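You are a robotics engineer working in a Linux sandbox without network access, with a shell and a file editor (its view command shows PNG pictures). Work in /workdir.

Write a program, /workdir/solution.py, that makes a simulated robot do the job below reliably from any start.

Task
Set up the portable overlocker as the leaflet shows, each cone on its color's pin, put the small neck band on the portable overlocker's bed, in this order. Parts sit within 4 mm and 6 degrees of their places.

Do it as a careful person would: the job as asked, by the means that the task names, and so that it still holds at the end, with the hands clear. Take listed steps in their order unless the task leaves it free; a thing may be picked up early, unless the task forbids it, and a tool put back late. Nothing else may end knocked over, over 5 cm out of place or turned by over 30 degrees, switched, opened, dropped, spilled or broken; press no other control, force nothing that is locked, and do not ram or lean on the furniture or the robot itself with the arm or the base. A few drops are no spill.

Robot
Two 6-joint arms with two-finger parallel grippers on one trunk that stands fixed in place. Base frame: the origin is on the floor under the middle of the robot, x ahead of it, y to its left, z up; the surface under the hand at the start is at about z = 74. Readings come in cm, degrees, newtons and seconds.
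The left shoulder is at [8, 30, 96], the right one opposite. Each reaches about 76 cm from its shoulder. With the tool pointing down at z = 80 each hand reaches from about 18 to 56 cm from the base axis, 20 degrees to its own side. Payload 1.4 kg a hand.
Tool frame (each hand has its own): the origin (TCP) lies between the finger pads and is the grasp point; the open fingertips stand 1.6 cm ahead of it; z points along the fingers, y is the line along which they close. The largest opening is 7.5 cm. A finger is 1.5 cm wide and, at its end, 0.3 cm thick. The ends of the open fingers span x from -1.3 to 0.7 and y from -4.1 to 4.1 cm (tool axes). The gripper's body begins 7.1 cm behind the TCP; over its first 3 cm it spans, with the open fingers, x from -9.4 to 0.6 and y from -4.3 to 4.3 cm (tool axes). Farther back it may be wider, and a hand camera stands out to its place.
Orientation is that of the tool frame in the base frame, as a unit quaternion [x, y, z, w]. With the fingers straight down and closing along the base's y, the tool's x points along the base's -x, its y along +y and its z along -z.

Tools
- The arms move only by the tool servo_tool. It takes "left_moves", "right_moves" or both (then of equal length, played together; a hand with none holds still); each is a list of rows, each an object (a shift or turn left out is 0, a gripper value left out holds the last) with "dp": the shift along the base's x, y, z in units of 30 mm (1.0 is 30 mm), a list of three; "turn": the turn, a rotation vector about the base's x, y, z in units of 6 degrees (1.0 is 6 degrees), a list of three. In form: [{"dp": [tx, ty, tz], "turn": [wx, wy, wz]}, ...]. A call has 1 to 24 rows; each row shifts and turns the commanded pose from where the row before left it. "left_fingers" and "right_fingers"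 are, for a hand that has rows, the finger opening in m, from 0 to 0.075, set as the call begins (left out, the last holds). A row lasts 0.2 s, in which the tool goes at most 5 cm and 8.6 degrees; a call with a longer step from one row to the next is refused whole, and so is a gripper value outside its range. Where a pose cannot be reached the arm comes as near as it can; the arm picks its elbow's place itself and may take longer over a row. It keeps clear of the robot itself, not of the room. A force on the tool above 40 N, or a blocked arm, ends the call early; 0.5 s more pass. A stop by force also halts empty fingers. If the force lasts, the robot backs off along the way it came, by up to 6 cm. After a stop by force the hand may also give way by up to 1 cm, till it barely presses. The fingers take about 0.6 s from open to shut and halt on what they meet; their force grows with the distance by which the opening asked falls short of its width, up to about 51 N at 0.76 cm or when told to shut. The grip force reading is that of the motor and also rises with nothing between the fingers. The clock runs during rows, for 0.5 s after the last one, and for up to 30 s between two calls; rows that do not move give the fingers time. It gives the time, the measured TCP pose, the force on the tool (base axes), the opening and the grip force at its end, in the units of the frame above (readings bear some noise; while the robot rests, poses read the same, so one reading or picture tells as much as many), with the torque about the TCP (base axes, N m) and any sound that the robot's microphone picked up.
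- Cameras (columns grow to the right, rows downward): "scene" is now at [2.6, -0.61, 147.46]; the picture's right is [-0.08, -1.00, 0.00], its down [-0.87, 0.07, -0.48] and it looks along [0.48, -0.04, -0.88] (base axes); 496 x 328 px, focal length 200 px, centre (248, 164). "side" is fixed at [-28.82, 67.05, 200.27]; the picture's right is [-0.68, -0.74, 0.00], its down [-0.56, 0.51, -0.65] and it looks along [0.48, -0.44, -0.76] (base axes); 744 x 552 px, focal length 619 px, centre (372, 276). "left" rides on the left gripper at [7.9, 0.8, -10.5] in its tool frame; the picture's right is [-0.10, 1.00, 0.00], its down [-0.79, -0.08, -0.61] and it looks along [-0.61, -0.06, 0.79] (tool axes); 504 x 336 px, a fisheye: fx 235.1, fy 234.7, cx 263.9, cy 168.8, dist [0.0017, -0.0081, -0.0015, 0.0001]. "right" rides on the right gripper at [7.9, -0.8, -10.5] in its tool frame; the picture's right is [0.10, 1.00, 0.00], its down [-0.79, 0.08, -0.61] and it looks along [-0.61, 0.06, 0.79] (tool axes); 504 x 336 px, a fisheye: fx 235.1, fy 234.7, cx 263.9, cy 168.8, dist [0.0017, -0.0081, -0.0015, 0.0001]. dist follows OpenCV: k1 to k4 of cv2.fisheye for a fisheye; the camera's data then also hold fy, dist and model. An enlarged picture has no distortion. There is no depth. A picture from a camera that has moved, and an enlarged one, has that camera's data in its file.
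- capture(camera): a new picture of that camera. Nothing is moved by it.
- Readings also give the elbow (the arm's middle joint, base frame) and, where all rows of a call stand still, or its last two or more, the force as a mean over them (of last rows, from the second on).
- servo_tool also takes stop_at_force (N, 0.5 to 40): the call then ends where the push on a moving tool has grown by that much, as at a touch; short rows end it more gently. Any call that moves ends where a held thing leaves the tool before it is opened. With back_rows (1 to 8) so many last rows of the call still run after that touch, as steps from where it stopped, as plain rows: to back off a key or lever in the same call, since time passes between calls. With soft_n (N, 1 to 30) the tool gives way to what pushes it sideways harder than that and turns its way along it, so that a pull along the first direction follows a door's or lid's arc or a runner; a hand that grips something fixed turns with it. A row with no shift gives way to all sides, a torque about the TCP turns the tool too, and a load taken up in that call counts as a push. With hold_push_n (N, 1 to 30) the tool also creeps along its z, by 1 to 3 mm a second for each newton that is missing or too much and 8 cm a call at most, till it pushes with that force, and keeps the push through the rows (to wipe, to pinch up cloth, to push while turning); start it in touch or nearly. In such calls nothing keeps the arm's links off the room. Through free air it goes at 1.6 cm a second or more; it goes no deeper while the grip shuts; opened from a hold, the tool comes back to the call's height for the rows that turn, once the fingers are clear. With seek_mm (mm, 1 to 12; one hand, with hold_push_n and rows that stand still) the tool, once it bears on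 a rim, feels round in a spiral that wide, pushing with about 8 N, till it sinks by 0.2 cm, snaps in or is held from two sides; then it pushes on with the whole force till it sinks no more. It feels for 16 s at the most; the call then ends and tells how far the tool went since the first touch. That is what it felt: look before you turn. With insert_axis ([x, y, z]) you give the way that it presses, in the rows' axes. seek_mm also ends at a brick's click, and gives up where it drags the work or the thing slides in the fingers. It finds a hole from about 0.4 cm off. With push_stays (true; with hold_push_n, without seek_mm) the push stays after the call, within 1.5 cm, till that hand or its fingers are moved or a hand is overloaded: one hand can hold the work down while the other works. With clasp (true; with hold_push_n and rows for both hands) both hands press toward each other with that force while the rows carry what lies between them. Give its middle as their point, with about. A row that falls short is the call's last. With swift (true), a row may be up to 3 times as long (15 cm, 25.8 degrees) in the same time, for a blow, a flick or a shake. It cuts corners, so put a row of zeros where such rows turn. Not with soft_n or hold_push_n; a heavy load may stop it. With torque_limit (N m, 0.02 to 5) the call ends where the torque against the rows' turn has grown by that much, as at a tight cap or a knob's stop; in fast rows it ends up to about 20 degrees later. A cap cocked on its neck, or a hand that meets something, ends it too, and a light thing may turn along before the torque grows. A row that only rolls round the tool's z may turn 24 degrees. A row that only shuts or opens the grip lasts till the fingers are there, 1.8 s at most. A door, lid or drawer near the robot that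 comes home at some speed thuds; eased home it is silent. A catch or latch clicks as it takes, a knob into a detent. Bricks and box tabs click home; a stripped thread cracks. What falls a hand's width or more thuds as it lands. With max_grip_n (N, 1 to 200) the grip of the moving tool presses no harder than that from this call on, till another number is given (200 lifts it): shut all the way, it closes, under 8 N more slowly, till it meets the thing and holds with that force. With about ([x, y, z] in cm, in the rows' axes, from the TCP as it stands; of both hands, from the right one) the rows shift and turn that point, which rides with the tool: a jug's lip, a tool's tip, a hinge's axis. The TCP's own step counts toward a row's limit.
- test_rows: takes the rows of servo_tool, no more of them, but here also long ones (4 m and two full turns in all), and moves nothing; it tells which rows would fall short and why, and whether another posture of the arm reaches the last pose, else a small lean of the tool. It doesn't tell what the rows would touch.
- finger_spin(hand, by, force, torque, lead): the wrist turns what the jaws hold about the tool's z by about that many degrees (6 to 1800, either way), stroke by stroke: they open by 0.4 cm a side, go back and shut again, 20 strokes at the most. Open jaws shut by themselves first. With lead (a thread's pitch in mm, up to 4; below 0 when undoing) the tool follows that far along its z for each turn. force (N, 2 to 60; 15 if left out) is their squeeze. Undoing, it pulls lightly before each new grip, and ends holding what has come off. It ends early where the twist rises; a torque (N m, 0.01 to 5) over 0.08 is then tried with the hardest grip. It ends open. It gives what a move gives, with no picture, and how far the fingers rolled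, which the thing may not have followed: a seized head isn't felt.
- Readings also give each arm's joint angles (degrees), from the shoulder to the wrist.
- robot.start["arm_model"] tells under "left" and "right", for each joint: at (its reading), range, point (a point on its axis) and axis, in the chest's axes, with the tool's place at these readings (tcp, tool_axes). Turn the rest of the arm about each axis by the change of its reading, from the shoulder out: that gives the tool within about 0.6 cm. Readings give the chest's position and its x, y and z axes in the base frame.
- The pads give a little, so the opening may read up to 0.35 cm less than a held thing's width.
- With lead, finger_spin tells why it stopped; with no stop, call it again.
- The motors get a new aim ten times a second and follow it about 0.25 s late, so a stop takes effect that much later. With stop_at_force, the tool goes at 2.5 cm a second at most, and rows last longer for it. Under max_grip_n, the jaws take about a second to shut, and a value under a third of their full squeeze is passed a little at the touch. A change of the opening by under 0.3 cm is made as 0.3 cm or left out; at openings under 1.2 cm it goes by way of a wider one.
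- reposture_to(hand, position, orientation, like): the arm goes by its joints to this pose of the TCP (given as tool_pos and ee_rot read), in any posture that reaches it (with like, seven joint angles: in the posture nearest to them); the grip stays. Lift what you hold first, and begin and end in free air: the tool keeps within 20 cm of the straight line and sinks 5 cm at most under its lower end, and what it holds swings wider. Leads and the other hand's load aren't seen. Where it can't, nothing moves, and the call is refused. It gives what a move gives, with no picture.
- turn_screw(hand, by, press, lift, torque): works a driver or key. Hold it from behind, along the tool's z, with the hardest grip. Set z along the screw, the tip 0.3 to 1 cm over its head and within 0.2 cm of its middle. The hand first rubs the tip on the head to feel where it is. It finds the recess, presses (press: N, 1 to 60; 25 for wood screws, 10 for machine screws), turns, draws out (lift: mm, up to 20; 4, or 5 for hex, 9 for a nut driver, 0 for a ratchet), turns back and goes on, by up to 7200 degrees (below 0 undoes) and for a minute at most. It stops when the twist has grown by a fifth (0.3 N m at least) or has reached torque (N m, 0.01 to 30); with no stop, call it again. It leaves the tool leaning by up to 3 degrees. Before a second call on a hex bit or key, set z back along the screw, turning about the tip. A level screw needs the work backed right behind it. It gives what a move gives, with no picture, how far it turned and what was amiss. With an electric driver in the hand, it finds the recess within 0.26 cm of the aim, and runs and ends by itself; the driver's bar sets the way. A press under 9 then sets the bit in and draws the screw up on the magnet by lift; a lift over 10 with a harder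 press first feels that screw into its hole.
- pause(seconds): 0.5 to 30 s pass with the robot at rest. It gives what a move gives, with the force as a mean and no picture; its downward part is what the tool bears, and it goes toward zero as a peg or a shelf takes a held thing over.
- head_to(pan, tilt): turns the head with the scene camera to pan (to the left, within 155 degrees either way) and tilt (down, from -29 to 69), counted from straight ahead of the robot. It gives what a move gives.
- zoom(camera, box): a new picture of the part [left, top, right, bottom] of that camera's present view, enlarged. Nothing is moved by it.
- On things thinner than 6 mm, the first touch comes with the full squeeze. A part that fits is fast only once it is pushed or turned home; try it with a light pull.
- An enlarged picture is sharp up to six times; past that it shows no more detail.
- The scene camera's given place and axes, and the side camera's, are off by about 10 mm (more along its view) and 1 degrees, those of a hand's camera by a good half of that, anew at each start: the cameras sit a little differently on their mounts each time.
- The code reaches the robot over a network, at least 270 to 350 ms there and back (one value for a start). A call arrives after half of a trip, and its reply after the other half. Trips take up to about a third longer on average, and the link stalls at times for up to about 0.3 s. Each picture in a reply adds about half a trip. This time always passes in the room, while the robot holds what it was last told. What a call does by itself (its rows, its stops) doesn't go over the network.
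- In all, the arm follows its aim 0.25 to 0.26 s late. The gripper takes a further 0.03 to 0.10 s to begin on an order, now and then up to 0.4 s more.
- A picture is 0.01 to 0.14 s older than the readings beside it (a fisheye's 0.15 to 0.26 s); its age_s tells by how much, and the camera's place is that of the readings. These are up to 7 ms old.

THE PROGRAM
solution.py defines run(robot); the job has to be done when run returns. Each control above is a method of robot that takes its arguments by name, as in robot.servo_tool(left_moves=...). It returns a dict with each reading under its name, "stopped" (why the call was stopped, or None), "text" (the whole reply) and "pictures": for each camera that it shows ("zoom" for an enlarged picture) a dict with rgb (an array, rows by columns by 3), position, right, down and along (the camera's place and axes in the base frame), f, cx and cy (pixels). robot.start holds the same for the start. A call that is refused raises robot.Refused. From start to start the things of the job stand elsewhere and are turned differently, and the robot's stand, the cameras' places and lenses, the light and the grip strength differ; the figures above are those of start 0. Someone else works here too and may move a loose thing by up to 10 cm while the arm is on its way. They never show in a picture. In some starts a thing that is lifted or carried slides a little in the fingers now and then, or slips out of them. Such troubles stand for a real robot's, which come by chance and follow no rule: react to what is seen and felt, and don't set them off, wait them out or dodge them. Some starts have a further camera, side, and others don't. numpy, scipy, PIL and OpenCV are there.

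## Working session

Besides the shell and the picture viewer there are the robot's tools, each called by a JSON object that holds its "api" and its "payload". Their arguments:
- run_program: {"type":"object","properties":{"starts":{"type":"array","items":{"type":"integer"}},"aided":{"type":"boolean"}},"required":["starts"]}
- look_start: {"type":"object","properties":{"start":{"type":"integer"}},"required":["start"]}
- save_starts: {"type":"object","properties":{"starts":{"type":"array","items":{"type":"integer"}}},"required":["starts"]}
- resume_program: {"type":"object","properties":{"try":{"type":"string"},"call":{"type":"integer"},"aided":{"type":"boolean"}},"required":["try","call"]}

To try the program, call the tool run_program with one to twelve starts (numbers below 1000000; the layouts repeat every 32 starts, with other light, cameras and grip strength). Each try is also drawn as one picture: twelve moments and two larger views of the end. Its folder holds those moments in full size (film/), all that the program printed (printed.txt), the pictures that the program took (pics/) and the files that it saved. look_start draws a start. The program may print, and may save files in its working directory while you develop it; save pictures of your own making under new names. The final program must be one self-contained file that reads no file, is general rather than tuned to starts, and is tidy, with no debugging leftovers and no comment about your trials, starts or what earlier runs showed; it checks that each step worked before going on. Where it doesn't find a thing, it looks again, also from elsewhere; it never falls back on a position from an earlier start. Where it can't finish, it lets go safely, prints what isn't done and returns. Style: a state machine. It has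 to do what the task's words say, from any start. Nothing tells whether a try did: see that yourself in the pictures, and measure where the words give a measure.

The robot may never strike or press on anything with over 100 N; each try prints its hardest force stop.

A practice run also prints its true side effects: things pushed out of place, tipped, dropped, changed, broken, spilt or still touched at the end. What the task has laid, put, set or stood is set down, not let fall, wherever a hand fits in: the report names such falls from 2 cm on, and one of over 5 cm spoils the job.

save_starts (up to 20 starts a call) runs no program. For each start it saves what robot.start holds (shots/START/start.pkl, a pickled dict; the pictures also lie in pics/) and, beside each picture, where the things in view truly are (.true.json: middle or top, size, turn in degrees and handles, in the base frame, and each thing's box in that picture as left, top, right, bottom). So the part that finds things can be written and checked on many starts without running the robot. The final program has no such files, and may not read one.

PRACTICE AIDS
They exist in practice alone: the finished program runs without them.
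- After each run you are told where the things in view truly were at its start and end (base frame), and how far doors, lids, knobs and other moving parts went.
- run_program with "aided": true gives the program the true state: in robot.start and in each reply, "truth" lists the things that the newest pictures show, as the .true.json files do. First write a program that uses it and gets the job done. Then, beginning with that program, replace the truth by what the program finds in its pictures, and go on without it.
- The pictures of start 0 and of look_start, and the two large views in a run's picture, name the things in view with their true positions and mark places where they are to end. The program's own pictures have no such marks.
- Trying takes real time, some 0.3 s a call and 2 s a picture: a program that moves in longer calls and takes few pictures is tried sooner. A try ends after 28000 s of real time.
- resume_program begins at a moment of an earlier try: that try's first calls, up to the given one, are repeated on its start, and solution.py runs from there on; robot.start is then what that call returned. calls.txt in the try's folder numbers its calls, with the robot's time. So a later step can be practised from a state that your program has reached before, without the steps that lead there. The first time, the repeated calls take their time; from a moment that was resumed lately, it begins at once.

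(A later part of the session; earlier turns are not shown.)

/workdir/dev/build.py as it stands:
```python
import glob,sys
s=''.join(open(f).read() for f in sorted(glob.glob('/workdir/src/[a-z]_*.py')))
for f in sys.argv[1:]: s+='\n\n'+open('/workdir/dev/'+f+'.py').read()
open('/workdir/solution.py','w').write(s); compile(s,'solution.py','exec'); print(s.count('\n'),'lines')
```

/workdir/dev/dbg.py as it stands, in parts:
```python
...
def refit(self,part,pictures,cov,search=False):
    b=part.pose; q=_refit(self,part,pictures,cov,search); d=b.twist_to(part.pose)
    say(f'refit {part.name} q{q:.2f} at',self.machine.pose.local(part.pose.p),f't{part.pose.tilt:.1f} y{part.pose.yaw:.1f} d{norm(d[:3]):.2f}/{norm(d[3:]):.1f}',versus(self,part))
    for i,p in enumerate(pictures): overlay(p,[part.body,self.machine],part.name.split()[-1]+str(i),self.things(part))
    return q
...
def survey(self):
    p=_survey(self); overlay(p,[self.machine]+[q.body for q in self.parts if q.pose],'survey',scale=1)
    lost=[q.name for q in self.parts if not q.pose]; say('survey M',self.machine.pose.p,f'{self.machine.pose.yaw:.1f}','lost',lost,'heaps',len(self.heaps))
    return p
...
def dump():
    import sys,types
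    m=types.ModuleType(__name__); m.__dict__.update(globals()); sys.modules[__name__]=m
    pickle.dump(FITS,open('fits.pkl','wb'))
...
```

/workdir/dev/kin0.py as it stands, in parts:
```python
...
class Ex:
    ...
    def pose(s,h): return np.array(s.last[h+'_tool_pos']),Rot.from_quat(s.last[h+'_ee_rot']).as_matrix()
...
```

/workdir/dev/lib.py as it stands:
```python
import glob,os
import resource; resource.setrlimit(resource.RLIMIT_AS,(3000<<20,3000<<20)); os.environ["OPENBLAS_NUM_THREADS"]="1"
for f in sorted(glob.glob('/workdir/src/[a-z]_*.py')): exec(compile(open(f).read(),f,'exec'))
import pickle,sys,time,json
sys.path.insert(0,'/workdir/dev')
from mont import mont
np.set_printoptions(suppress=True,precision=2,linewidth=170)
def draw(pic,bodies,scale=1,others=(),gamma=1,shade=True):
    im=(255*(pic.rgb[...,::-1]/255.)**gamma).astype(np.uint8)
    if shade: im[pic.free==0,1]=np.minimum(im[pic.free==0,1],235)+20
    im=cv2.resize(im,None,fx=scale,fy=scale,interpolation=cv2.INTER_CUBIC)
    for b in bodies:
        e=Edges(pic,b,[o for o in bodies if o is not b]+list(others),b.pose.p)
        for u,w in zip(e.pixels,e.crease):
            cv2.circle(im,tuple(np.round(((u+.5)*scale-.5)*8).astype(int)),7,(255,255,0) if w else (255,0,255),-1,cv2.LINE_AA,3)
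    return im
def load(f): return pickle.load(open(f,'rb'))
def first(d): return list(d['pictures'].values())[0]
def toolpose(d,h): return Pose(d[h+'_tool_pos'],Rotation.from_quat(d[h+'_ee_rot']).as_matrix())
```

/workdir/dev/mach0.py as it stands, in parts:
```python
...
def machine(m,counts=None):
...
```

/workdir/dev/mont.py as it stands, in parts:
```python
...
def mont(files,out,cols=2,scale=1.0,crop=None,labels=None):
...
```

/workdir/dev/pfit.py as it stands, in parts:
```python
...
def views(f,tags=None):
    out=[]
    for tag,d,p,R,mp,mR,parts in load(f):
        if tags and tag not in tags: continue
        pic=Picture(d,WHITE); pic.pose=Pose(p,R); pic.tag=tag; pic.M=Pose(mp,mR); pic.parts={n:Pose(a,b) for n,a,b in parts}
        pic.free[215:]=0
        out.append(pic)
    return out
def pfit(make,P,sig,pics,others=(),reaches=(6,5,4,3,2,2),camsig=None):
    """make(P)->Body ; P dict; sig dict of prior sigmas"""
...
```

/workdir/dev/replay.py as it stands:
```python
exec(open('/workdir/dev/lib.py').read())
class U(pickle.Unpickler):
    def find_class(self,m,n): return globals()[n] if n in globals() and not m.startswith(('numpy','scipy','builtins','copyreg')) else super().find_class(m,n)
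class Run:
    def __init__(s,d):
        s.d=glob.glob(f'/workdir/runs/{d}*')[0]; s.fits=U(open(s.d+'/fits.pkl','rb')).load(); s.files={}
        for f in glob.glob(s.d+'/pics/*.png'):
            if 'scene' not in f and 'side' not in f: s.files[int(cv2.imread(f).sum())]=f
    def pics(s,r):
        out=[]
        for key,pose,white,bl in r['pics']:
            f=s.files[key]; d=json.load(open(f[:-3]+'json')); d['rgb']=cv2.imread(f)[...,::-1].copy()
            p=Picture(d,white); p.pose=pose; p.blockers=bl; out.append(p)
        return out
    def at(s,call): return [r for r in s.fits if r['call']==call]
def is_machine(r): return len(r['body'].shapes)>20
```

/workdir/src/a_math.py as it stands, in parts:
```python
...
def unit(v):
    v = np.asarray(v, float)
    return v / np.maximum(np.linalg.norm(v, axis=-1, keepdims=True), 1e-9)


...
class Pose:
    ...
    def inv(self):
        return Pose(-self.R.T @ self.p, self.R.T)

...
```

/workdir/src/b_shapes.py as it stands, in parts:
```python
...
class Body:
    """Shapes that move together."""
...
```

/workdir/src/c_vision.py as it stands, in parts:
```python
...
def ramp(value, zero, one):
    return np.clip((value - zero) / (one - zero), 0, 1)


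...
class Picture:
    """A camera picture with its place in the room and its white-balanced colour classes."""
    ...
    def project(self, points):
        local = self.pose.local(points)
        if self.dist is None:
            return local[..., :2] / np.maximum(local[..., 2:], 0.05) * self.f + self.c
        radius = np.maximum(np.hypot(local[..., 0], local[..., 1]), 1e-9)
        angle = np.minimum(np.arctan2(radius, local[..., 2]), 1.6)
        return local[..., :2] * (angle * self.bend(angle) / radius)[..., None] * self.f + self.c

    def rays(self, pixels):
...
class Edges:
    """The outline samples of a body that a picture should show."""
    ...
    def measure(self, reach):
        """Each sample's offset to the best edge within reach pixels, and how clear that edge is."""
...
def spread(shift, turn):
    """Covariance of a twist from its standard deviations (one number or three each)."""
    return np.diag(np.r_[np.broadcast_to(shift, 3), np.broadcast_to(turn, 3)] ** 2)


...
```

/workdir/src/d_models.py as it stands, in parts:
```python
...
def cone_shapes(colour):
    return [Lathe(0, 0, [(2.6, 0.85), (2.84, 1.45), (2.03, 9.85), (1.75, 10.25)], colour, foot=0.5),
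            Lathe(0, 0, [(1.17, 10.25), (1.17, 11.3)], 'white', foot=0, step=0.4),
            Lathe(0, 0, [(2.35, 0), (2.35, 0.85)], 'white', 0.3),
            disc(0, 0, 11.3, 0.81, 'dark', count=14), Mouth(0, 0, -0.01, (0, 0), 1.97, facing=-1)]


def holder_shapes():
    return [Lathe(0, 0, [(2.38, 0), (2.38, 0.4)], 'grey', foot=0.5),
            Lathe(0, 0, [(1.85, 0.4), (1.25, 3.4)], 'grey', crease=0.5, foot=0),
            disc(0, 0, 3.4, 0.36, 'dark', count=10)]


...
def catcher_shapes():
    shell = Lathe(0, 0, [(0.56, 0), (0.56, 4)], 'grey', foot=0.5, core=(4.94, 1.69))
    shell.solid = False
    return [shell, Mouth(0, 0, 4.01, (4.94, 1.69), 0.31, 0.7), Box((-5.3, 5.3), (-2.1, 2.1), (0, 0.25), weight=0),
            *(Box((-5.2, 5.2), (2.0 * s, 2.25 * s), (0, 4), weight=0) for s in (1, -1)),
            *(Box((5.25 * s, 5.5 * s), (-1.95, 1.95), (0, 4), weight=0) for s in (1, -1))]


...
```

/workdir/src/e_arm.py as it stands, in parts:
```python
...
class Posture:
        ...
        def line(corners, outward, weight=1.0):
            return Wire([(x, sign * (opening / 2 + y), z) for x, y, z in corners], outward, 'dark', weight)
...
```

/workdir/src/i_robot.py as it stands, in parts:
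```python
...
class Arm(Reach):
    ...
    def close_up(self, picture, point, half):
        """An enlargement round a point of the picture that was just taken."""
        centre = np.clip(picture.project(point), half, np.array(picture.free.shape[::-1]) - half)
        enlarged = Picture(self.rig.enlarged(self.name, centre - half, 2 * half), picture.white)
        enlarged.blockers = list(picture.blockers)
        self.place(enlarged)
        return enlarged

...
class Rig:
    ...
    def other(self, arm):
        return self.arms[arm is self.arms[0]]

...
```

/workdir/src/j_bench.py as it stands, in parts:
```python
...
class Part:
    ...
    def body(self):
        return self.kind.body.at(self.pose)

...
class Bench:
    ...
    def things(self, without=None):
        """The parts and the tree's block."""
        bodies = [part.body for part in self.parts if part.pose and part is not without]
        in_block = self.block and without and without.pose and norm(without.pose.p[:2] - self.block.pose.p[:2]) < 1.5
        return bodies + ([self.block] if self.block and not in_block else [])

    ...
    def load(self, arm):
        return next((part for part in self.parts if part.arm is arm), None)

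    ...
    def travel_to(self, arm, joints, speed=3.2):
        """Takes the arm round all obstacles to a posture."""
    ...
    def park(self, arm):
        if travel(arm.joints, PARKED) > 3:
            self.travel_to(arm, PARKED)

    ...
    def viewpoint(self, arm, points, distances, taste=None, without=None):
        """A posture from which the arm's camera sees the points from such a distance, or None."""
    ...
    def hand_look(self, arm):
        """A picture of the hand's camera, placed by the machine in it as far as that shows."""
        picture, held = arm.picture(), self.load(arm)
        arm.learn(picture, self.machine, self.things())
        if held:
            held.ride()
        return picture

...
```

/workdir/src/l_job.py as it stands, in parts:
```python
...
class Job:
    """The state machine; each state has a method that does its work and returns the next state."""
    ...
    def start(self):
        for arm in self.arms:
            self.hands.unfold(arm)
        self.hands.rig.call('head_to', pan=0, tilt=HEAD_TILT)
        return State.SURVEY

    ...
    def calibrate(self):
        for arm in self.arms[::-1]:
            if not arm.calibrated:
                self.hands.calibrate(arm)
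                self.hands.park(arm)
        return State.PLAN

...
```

View /workdir/tmp/a.jpg

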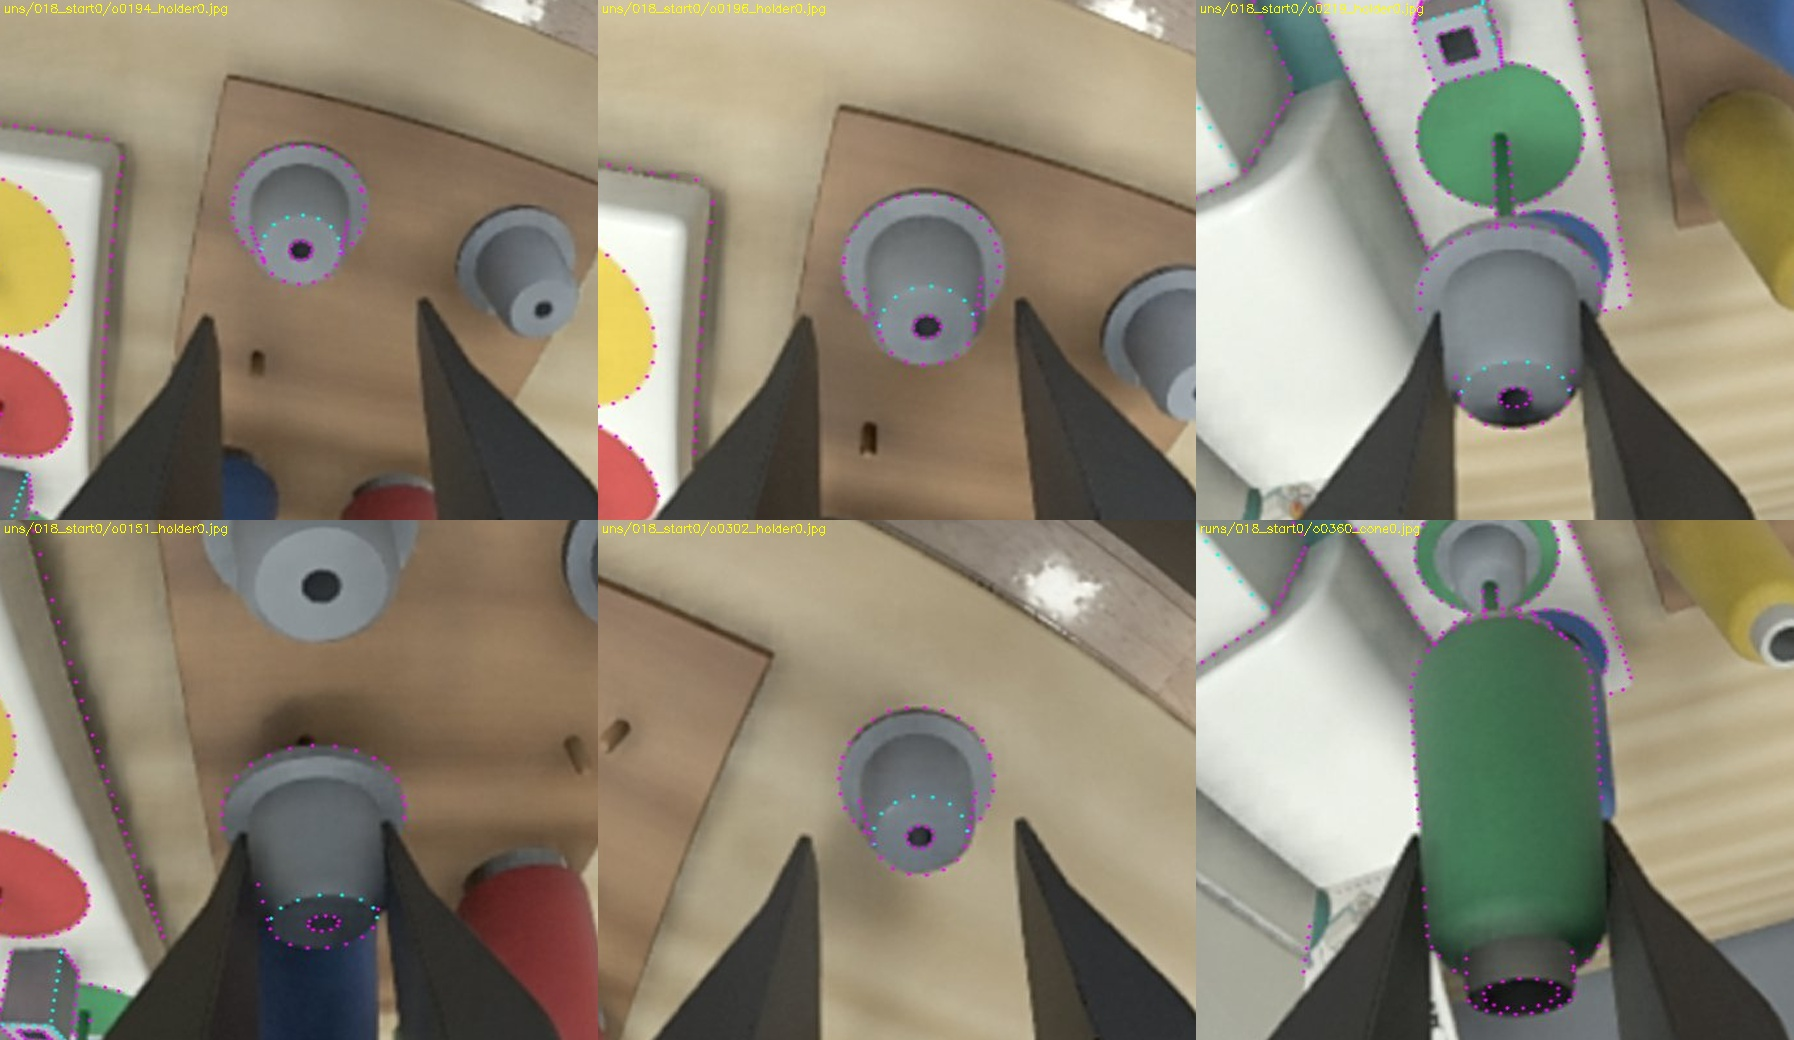

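```bash
cd /workdir && cat >> dev/replay.py <<'E'
def show(pics,body,others,out,reach=4,half=60,scale=6):
    ims=[]
    for p in pics:
        e=Edges(p,body,others,body.pose.p); off,cl=e.measure(reach)
        im=cv2.resize((255*(p.rgb[...,::-1]/255.)**.7).astype(np.uint8),None,fx=scale,fy=scale,interpolation=cv2.INTER_CUBIC)
        T=lambda u:tuple(np.round((u+.5)*scale-.5).astype(int))
        for u,n,o,c in zip(e.pixels,e.normals,off,cl):
            cv2.circle(im,T(u),1,(255,0,255),-1); cv2.line(im,T(u),T(u+o*n),(0,255,0) if c>.3 else (0,200,255) if c>.1 else (0,0,255),1); cv2.circle(im,T(u+o*n),2,(0,255,0) if c>.3 else (0,200,255) if c>.1 else (0,0,255),-1)
        c=(e.pixels.min(0)+e.pixels.max(0))/2; h=max(half,int(np.ptp(e.pixels,axis=0).max()/2+8))
        x,y=(c*scale).astype(int); im=cv2.copyMakeBorder(im,*[h*scale]*4,0)[y:y+2*h*scale,x:x+2*h*scale]
        ims.append(cv2.resize(im,(600,600),interpolation=cv2.INTER_AREA))
    return ims
E
cat > tmp/t.py <<'E'
exec(open('/workdir/dev/replay.py').read())
R=Run('018'); ims=[]
for c in (196,219,360,89,151,302):
    r=[r for r in R.at(c) if not is_machine(r)][0]; P=R.pics(r)
    ims+=show(P,r['body'].at(r['fit'].pose),r['others'],None,half=40)
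    print(c,r['search'],np.sqrt(np.diag(r['cov'])),np.sqrt(np.diag(np.linalg.inv(r['fit'].information+np.linalg.inv(r['cov'])))))
mont(ims,'/workdir/tmp/a.jpg',3)
E
python tmp/t.py
```

```text
196 False [0.2  0.2  0.2  1.5  1.5  0.03] [0.08 0.03 0.13 0.87 0.95 0.02]
219 True [0.25 0.09 0.25 1.57 2.96 0.02] [0.13 0.04 0.11 1.14 1.69 0.02]
360 True [0.24 0.11 0.25 1.74 2.87 0.02] [0.11 0.06 0.1  0.69 1.07 0.02]
89 False [0.25 0.08 0.25 1.5  3.   1.5 ] [0.13 0.05 0.05 0.92 0.65 0.87]
151 True [0.25 0.08 0.25 1.52 2.99 0.07] [0.12 0.04 0.11 1.23 2.03 0.05]
302 False [0.2  0.2  0.2  1.5  1.5  0.03] [0.06 0.04 0.12 0.82 0.94 0.02]
```

View /workdir/tmp/a.jpg

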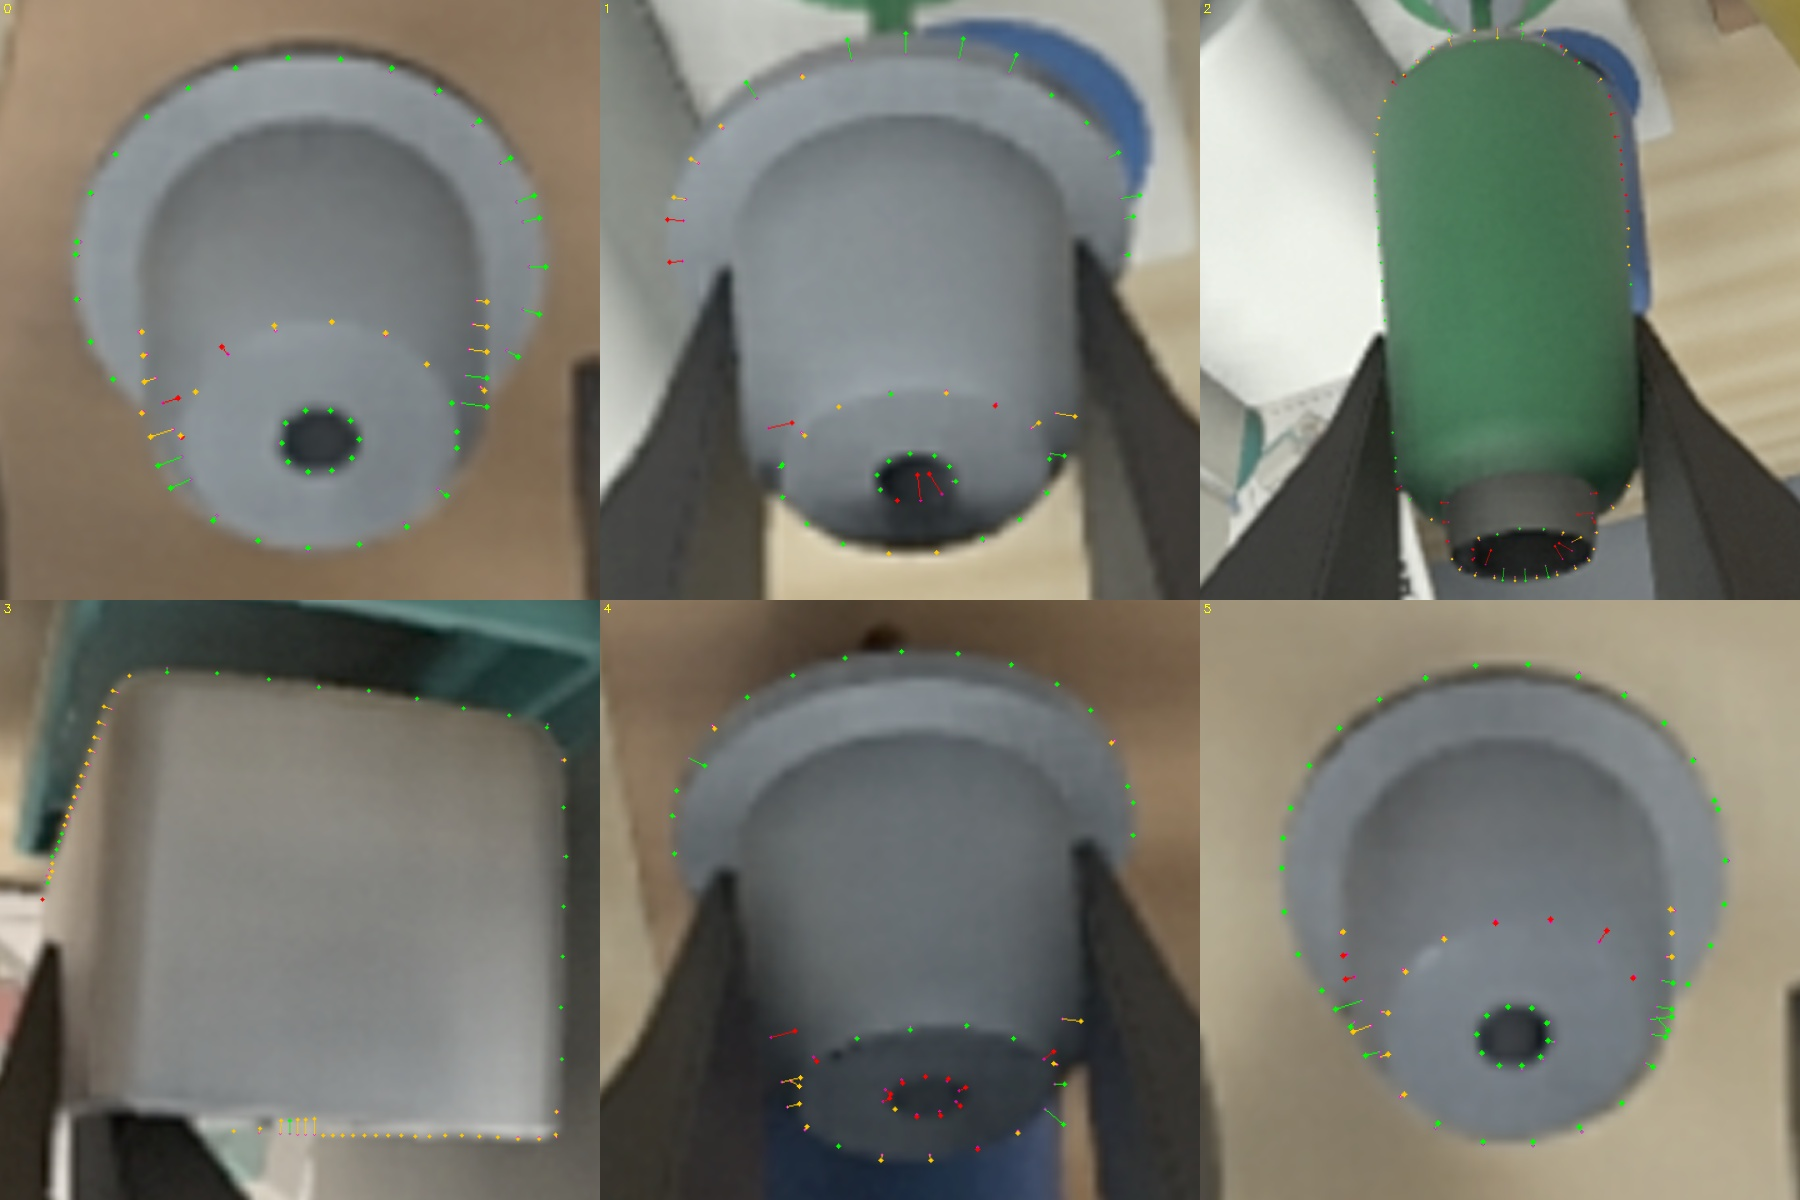

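```bash
cd /workdir && python - <<'E'
import json,glob
for t in json.load(open(glob.glob('shots/0/pics/*scene.true.json')[0])) if 1 else []:
    print(t if not isinstance(t,dict) else {k:v for k,v in t.items() if k in('name','size','centre','tilt','yaw')})
E
cat > dev/x9.py <<'E'
def run(robot):
    job=Job(robot); h=job.hands; job.start(); job.survey(); job.calibrate(); L=[]
    M=h.machine.pose
    def first_pic(): return list(DBG['last']['pictures'].values())[0]
    def named(n): return [p for p in h.parts if p.name.endswith(n)]
    for arm,part,dist,n in ((job.arms[0],max(named('holder'),key=lambda p:p.pose.p[1]),(11,16),7),(job.arms[0],named('red cone')[0],(14,22),6),(job.arms[1],named('catcher')[0],(13,22),8)):
        bear=[]; point=part.middle; h.park(h.rig.other(arm))
        for k in range(n):
            def taste(j,e):
                v=unit(e-point); return 6*sum(ramp(v@b,0.8,0.99) for b in bear)+0*v[:,0]
            j=h.viewpoint(arm,part.pose(part.kind.skin[::5]),dist,taste,part)
            if j is None: continue
            try: h.travel_to(arm,j)
            except Setback: continue
            pic=h.hand_look(arm); bear.append(unit(pic.pose.p-point)); d0=first_pic()
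            h.refit(part,[pic],spread(.3,1),True)
            u=pic.project(part.pose(part.kind.skin)); z=arm.close_up(pic,pic.pose.p+pic.rays((u.min(0)+u.max(0))/2),min(np.ptp(u,axis=0).max()/2+8,160))
            for d,p in ((d0,pic),(first_pic(),z)):
                L.append((part.name,d,p.pose,p.white,p.blockers,[h.machine]+h.things(part),part.pose,M,DBG['truth']))
    dump(); pickle.dump(L,open('views.pkl','wb'))
E
python dev/build.py dbg x9
```

```text
time_s
things
2303 lines
```

{"api": "run_program", "payload": {"starts": [0], "aided": true}}

```text
start 0: the program ran to its end; ended at 100 s after 49 calls; force stops 0; side effects: none; picture: runs/019_start0/film.png
truly, at the start (base frame, cm): cone holder middle [27.5, 32.8, 76.5], turned 90.0 degrees; thread cone middle [51.5, 24.0, 80.4], turned 90.0 degrees; cone holder middle [27.5, 24.2, 76.5], turned 90.0 degrees; thread cone middle [42.5, 33.0, 80.4], turned 90.0 degrees; cone holder middle [25.2, 41.8, 75.7], turned 60.0 degrees; thread cone middle [56.0, 32.2, 80.4], turned -167.0 degrees; cone holder middle [34.5, 24.2, 76.5], turned 90.0 degrees; thread cone middle [42.5, 24.0, 80.4], turned 90.0 degrees; thread tree middle [52.1, -41.1, 89.0], turned 4.0 degrees; bed extension middle [51.0, -26.2, 78.4], turned -86.0 degrees; trim catcher middle [51.6, -34.4, 76.8], turned 4.0 degrees; small neck band middle [31.5, -29.3, 74.2], its own corners [[28.0, -37.2, 74.1], [34.6, -37.3, 74.1], [34.9, -37.2, 74.2], [28.3, -37.2, 74.3]], 55% lying open; portable overlocker's bed top [31.7, -3.3, 83.5], turned 0.0 degrees; cone board middle [40.0, 28.5, 75.1], turned -90.0 degrees; fittings board middle [51.5, -33.4, 76.0], turned -86.0 degrees; grey cardigan middle [54.5, 50.9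, 76.8], its own corners (two of the hem, then the upper outer ends) [[55.3, 58.3, 74.3], [61.5, 43.0, 74.3], [54.4, 45.4, 74.5], [48.8, 51.1, 74.2]], the middle of its top edge [60.3, 53.6, 74.2], 16% lying open
truly, at the end (base frame, cm): cone holder middle [27.5, 32.8, 76.5], turned 90.0 degrees; thread cone middle [51.5, 24.0, 80.4], turned 90.0 degrees; cone holder middle [27.5, 24.2, 76.5], turned 90.0 degrees; thread cone middle [42.5, 33.0, 80.4], turned 90.0 degrees; cone holder middle [25.2, 41.8, 75.7], turned 60.0 degrees; thread cone middle [56.0, 32.2, 80.4], turned -167.0 degrees; cone holder middle [34.5, 24.2, 76.5], turned 90.0 degrees; thread cone middle [42.5, 24.0, 80.4], turned 90.0 degrees; thread tree middle [52.1, -41.1, 89.0], turned 4.0 degrees; bed extension middle [51.0, -26.2, 78.4], turned -86.0 degrees; trim catcher middle [51.6, -34.4, 76.8], turned 4.0 degrees; small neck band middle [31.5, -29.3, 74.2], its own corners [[28.0, -37.2, 74.1], [34.6, -37.3, 74.1], [34.9, -37.2, 74.2], [28.3, -37.2, 74.3]], 55% lying open; portable overlocker's bed top [31.7, -3.3, 83.5], turned 0.0 degrees; fittings board middle [51.5, -33.4, 76.0], turned -86.0 degrees; orange shorts middle [52.5, -54.5, 78.2], its own corners (two of the hem, then the upper outer ends) [[47.7, -51.7, 74.1], [51.1, -60.1, 74.1], [56.3, -56.9, 74.4], [56.2, -52.0, 74.1]], the middle of its top edge [59.9, -52.5, 74.2], 19% lying open; overlocker leaflet middle [79.8, -24.5, 87.3], turned -89.0 degrees
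```

```bash
cd /workdir && tail -22 runs/019_start0/log.txt | cut -c1-150; python - <<'E'
import json,glob
seen=set()
for t in json.load(open(glob.glob('shots/0/pics/*scene.true.json')[0]))['things']:
    if t['name'] not in seen: seen.add(t['name']); print(t['name'],t.get('size'))
E
```

```text
[16|19|16] survey M [41.52 12.67 74.  ] 0.1 lost [] heaps 3
[16|19|16] == CALIBRATE bed extension
[19|36|20] mount right q0.95 [ 0.24 -0.46 -0.86 -0.02  0.24  0.17] [211.46 202.52 189.  ]
[19|36|20] learn right q0.84 n336 [-1.21 -0.22  0.43  1.22 -3.87  3.95]
[21|40|22] mount right q0.99 [ 0.24 -0.47 -0.85 -0.03  0.26  0.15] [226.16 216.85 202.  ]
[21|40|22] learn right q0.85 n467 [-0.22 -0.1  -0.07 -0.33 -0.2   0.05]
[23|44|24] mount right q0.97 [ 0.24 -0.45 -0.83 -0.01  0.2   0.21] [222.5  213.22 199.  ]
[23|44|24] learn right q0.76 n416 [-0.31  0.05 -0.11 -0.02  0.29  0.08]
[25|48|26] learn right q0.83 n454 [-0.11  0.1  -0.01 -0.01 -0.13  0.23]
[29|58|29] mount left q0.96 [ 0.95 -0.38 -0.96  0.22  0.34 -0.  ] [223.61 228.01 217.  ]
[29|58|29] learn left q0.90 n436 [-1.23 -1.52  0.63 -0.48 -3.12  1.21]
[31|63|31] mount left q1.00 [ 0.97 -0.4  -0.99  0.15  0.32 -0.01] [224.58 228.59 217.  ]
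[31|63|31] learn left q0.81 n469 [-0.36 -0.03 -0.09 -0.38 -0.43  0.02]
[33|68|33] mount left q0.97 [ 0.98 -0.38 -0.99  0.19  0.29  0.02] [212.27 216.01 205.  ]
[33|68|33] learn left q0.89 n423 [-0.22 -0.11 -0.03 -0.14  0.09 -0.19]
[35|72|35] learn left q0.85 n418 [-0.01 -0.02 -0.02  0.07 -0.07 -0.08]
[38|81|39] learn right q0.47 n40 [0. 0. 0. 0. 0. 0.]
[38|81|39] refit trim catcher q0.83 at [  9.28 -48.17   0.77] t0.7 y4.3 d0.43/0.8 err [ 0.36 -0.05 -0.03] true tilt 0 yaw 4.0
[41|86|41] refit trim catcher q0.92 at [  9.26 -47.83   0.96] t2.4 y4.4 d0.39/1.9 err [0.35 0.36 0.16] true tilt 0 yaw 4.0
[45|95|45] learn right q0.62 n119 [-0.21 -0.19 -0.17  0.01  0.33  0.03]
[45|95|45] refit trim catcher q0.81 at [  8.9  -48.39   0.78] t1.5 y4.4 d0.70/1.0 err [ 0.   -0.24 -0.02] true tilt 0 yaw 4.0
[48|99|47] refit trim catcher q0.59 at [  8.99 -48.36   0.65] t1.3 y4.4 d0.16/0.6 err [ 0.11 -0.22 -0.15] true tilt 0 yaw 4.0
cone holder [4.8, 4.6, 3.4]
thread cone [5.7, 5.4, 11.3]
thread tree [26.4, 1.5, 28.4]
bed extension [5.5, 19.2, 7.3]
trim catcher [11.0, 4.5, 4.0]
small neck band None
portable overlocker's bed [11.2, 20.0]
cone board [15.5, 33.0, 2.2]
fittings board [21.0, 21.0, 4.0]
grey cardigan None
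```

```bash
cd /workdir && sed -i 's/(11,16),7/(18,27),7/; s/(14,22),6/(22,32),6/; s/(13,22),8/(19,30),8/' dev/x9.py && python dev/build.py dbg x9
```

```text
2303 lines
```

{"api": "run_program", "payload": {"starts": [0], "aided": true}}

```text
start 0: the program ran to its end; ended at 217 s after 108 calls; force stops 0; side effects: none; picture: runs/020_start0/film.png
truly, at the start (base frame, cm): cone holder middle [27.5, 32.8, 76.5], turned 90.0 degrees; thread cone middle [51.5, 24.0, 80.4], turned 90.0 degrees; cone holder middle [27.5, 24.2, 76.5], turned 90.0 degrees; thread cone middle [42.5, 33.0, 80.4], turned 90.0 degrees; cone holder middle [25.2, 41.8, 75.7], turned 60.0 degrees; thread cone middle [56.0, 32.2, 80.4], turned -167.0 degrees; cone holder middle [34.5, 24.2, 76.5], turned 90.0 degrees; thread cone middle [42.5, 24.0, 80.4], turned 90.0 degrees; thread tree middle [52.1, -41.1, 89.0], turned 4.0 degrees; bed extension middle [51.0, -26.2, 78.4], turned -86.0 degrees; trim catcher middle [51.6, -34.4, 76.8], turned 4.0 degrees; small neck band middle [31.5, -29.3, 74.2], its own corners [[28.0, -37.2, 74.1], [34.6, -37.3, 74.1], [34.9, -37.2, 74.2], [28.3, -37.2, 74.3]], 55% lying open; portable overlocker's bed top [31.7, -3.3, 83.5], turned 0.0 degrees; cone board middle [40.0, 28.5, 75.1], turned -90.0 degrees; fittings board middle [51.5, -33.4, 76.0], turned -86.0 degrees; grey cardigan middle [54.5, 50.9, 76.8], its own corners (two of the hem, then the upper outer ends) [[55.3, 58.3, 74.3], [61.5, 43.0, 74.3], [54.4, 45.4, 74.5], [48.8, 51.1, 74.2]], the middle of its top edge [60.3, 53.6, 74.2], 16% lying open
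truly, at the end (base frame, cm): cone holder middle [27.5, 32.8, 76.5], turned 90.0 degrees; thread cone middle [51.5, 24.0, 80.4], turned 90.0 degrees; cone holder middle [27.5, 24.2, 76.5], turned 90.0 degrees; thread cone middle [42.5, 33.0, 80.4], turned 90.0 degrees; cone holder middle [25.2, 41.8, 75.7], turned 60.0 degrees; thread cone middle [56.0, 32.2, 80.4], turned -167.0 degrees; cone holder middle [34.5, 24.2, 76.5], turned 90.0 degrees; thread cone middle [42.5, 24.0, 80.4], turned 90.0 degrees; thread tree middle [52.2, -41.4, 89.0], turned 5.0 degrees; bed extension middle [51.0, -26.2, 78.4], turned -86.0 degrees; trim catcher middle [49.6, -32.2, 76.8], turned 4.0 degrees; small neck band middle [31.5, -29.3, 74.2], its own corners [[28.0, -37.2, 74.1], [34.6, -37.3, 74.1], [34.9, -37.2, 74.2], [28.3, -37.2, 74.3]], 55% lying open; portable overlocker's bed top [31.7, -3.3, 83.5], turned 0.0 degrees; fittings board middle [51.5, -33.4, 76.0], turned -86.0 degrees; orange shorts middle [52.5, -54.5, 78.2], its own corners (two of the hem, then the upper outer ends) [[47.7, -51.7, 74.1], [51.1, -60.1, 74.1], [56.3, -56.9, 74.4], [56.2, -52.0, 74.1]], the middle of its top edge [59.9, -52.5, 74.2], 19% lying open; portable overlocker middle [43.5, -0.5, 86.7], turned 0.0 degrees
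```

```bash
cd /workdir && grep refit runs/020_start0/log.txt | cut -c1-130; cat > tmp/t3.py <<'E'
exec(open('/workdir/dev/pfit.py').read()); exec(open('/workdir/dev/replay.py').read())
L=U(open('/workdir/runs/020_start0/views.pkl','rb')).load()
def vs(name):
    out=[]
    for k,(n,d,pose,white,bl,others,pp,M,truth) in enumerate(L):
        if not n.endswith(name): continue
        p=Picture(d,white); p.pose=pp.inv()@pose; p.blockers=[b.at(pp.inv()@b.pose) for b in bl]; p.others=[b.at(pp.inv()@b.pose) for b in others]; p.group=k//2; out.append(p)
    return out
if __name__=='__main__':
    ims=[]
    for name,sh in(('holder',holder_shapes()),('cone',cone_shapes('red')),('catcher',catcher_shapes())):
        ims+=[draw(p,[Body(sh)],1,p.others,.7,False) for p in vs(name)[1::2][:4]]
    mont(ims,'/workdir/tmp/a.jpg',4,.9)
E
python tmp/t3.py
```

```text
[38|80|39] refit cone holder q0.83 at [-17.74  28.22   0.46] t0.9 y-0.0 d0.38/0.2 err [-0.22  0.14  0.46] true tilt 0 yaw 60.0
[41|85|42] refit cone holder q0.88 at [-17.58  28.05   0.3 ] t0.9 y-0.0 d0.29/0.2 err [-0.07 -0.03  0.29] true tilt 0 yaw 60.0
[45|93|45] refit cone holder q0.78 at [-17.66  28.23   0.16] t0.8 y-0.0 d0.24/0.2 err [-0.15  0.15  0.16] true tilt 0 yaw 60.0
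[49|101|49] refit cone holder q0.75 at [-17.63  28.17   0.11] t0.7 y-0.0 d0.08/0.1 err [-0.11  0.09  0.11] true tilt 0 yaw 60.0
[53|110|53] refit cone holder q0.83 at [-17.68  28.28   0.11] t0.3 y-0.0 d0.12/0.3 err [-0.18  0.19  0.11] true tilt 0 yaw 60.0
[56|114|55] refit cone holder q0.23 at [-17.68  28.28   0.11] t0.3 y-0.0 d0.00/0.0 err [-0.18  0.19  0.11] true tilt 0 yaw 60.0
[59|119|58] refit cone holder q0.95 at [-17.6   28.11   0.07] t0.5 y-0.0 d0.20/0.2 err [-0.09  0.02  0.07] true tilt 0 yaw 60.0
[62|123|59] refit red cone q0.89 at [-0.19 19.38  0.79] t1.0 y5.0 d0.32/0.2 err [0.09 0.12 0.04] true tilt 0 yaw 90.0
[65|127|62] refit red cone q0.86 at [-0.18 19.41  0.81] t0.7 y5.0 d0.04/0.9 err [0.08 0.08 0.06] true tilt 0 yaw 90.0
[68|132|64] refit red cone q0.79 at [-0.13 19.35  0.87] t0.4 y5.0 d0.11/0.6 err [0.08 0.01 0.12] true tilt 0 yaw 90.0
[72|139|67] refit red cone q0.85 at [-0.31 19.34  0.93] t0.2 y5.0 d0.19/0.2 err [-0.11  0.03  0.18] true tilt 0 yaw 90.0
[75|145|70] refit red cone q0.77 at [-0.23 19.36  0.85] t0.2 y5.0 d0.12/0.2 err [-0.05  0.05  0.09] true tilt 0 yaw 90.0
[79|154|73] refit red cone q0.81 at [-0.33 19.25  0.86] t0.1 y5.0 d0.15/0.3 err [-0.13 -0.05  0.11] true tilt 0 yaw 90.0
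[83|164|77] refit trim catcher q0.74 at [  9.22 -48.9    0.72] t0.8 y4.3 d0.65/0.9 err [ 0.29 -0.8  -0.08] true tilt 0 yaw 4.0
[86|168|79] refit trim catcher q0.64 at [  9.24 -48.85   0.66] t1.0 y4.0 d0.08/0.4 err [ 0.31 -0.74 -0.14] true tilt 0 yaw 4.0
[89|172|81] refit trim catcher q0.80 at [  8.96 -48.42   0.86] t0.7 y4.4 d0.55/0.6 err [ 0.04 -0.31  0.06] true tilt 0 yaw 4.0
[93|181|85] refit trim catcher q0.33 at [  8.9  -48.33   1.15] t0.3 y4.3 d0.31/0.4 err [ 1.99 -2.42  0.35] true tilt 0 yaw 4.0
[98|200|92] refit trim catcher q0.14 at [  8.9  -48.33   1.15] t0.3 y4.3 d0.00/0.0 err [ 1.99 -2.42  0.35] true tilt 0 yaw 4.0
[101|204|95] refit trim catcher q0.69 at [  8.67 -47.57  -0.14] t1.0 y4.1 d1.52/0.9 err [ 1.73 -1.66 -0.95] true tilt 0 yaw 4.0
[104|210|97] refit trim catcher q0.01 at [  8.67 -47.57  -0.14] t1.0 y4.1 d0.00/0.0 err [ 1.73 -1.66 -0.95] true tilt 0 yaw 4.0
[107|215|100] refit trim catcher q0.31 at [  8.67 -47.35   0.5 ] t1.1 y4.1 d0.68/0.2 err [ 1.73 -1.45 -0.3 ] true tilt 0 yaw 4.0
```

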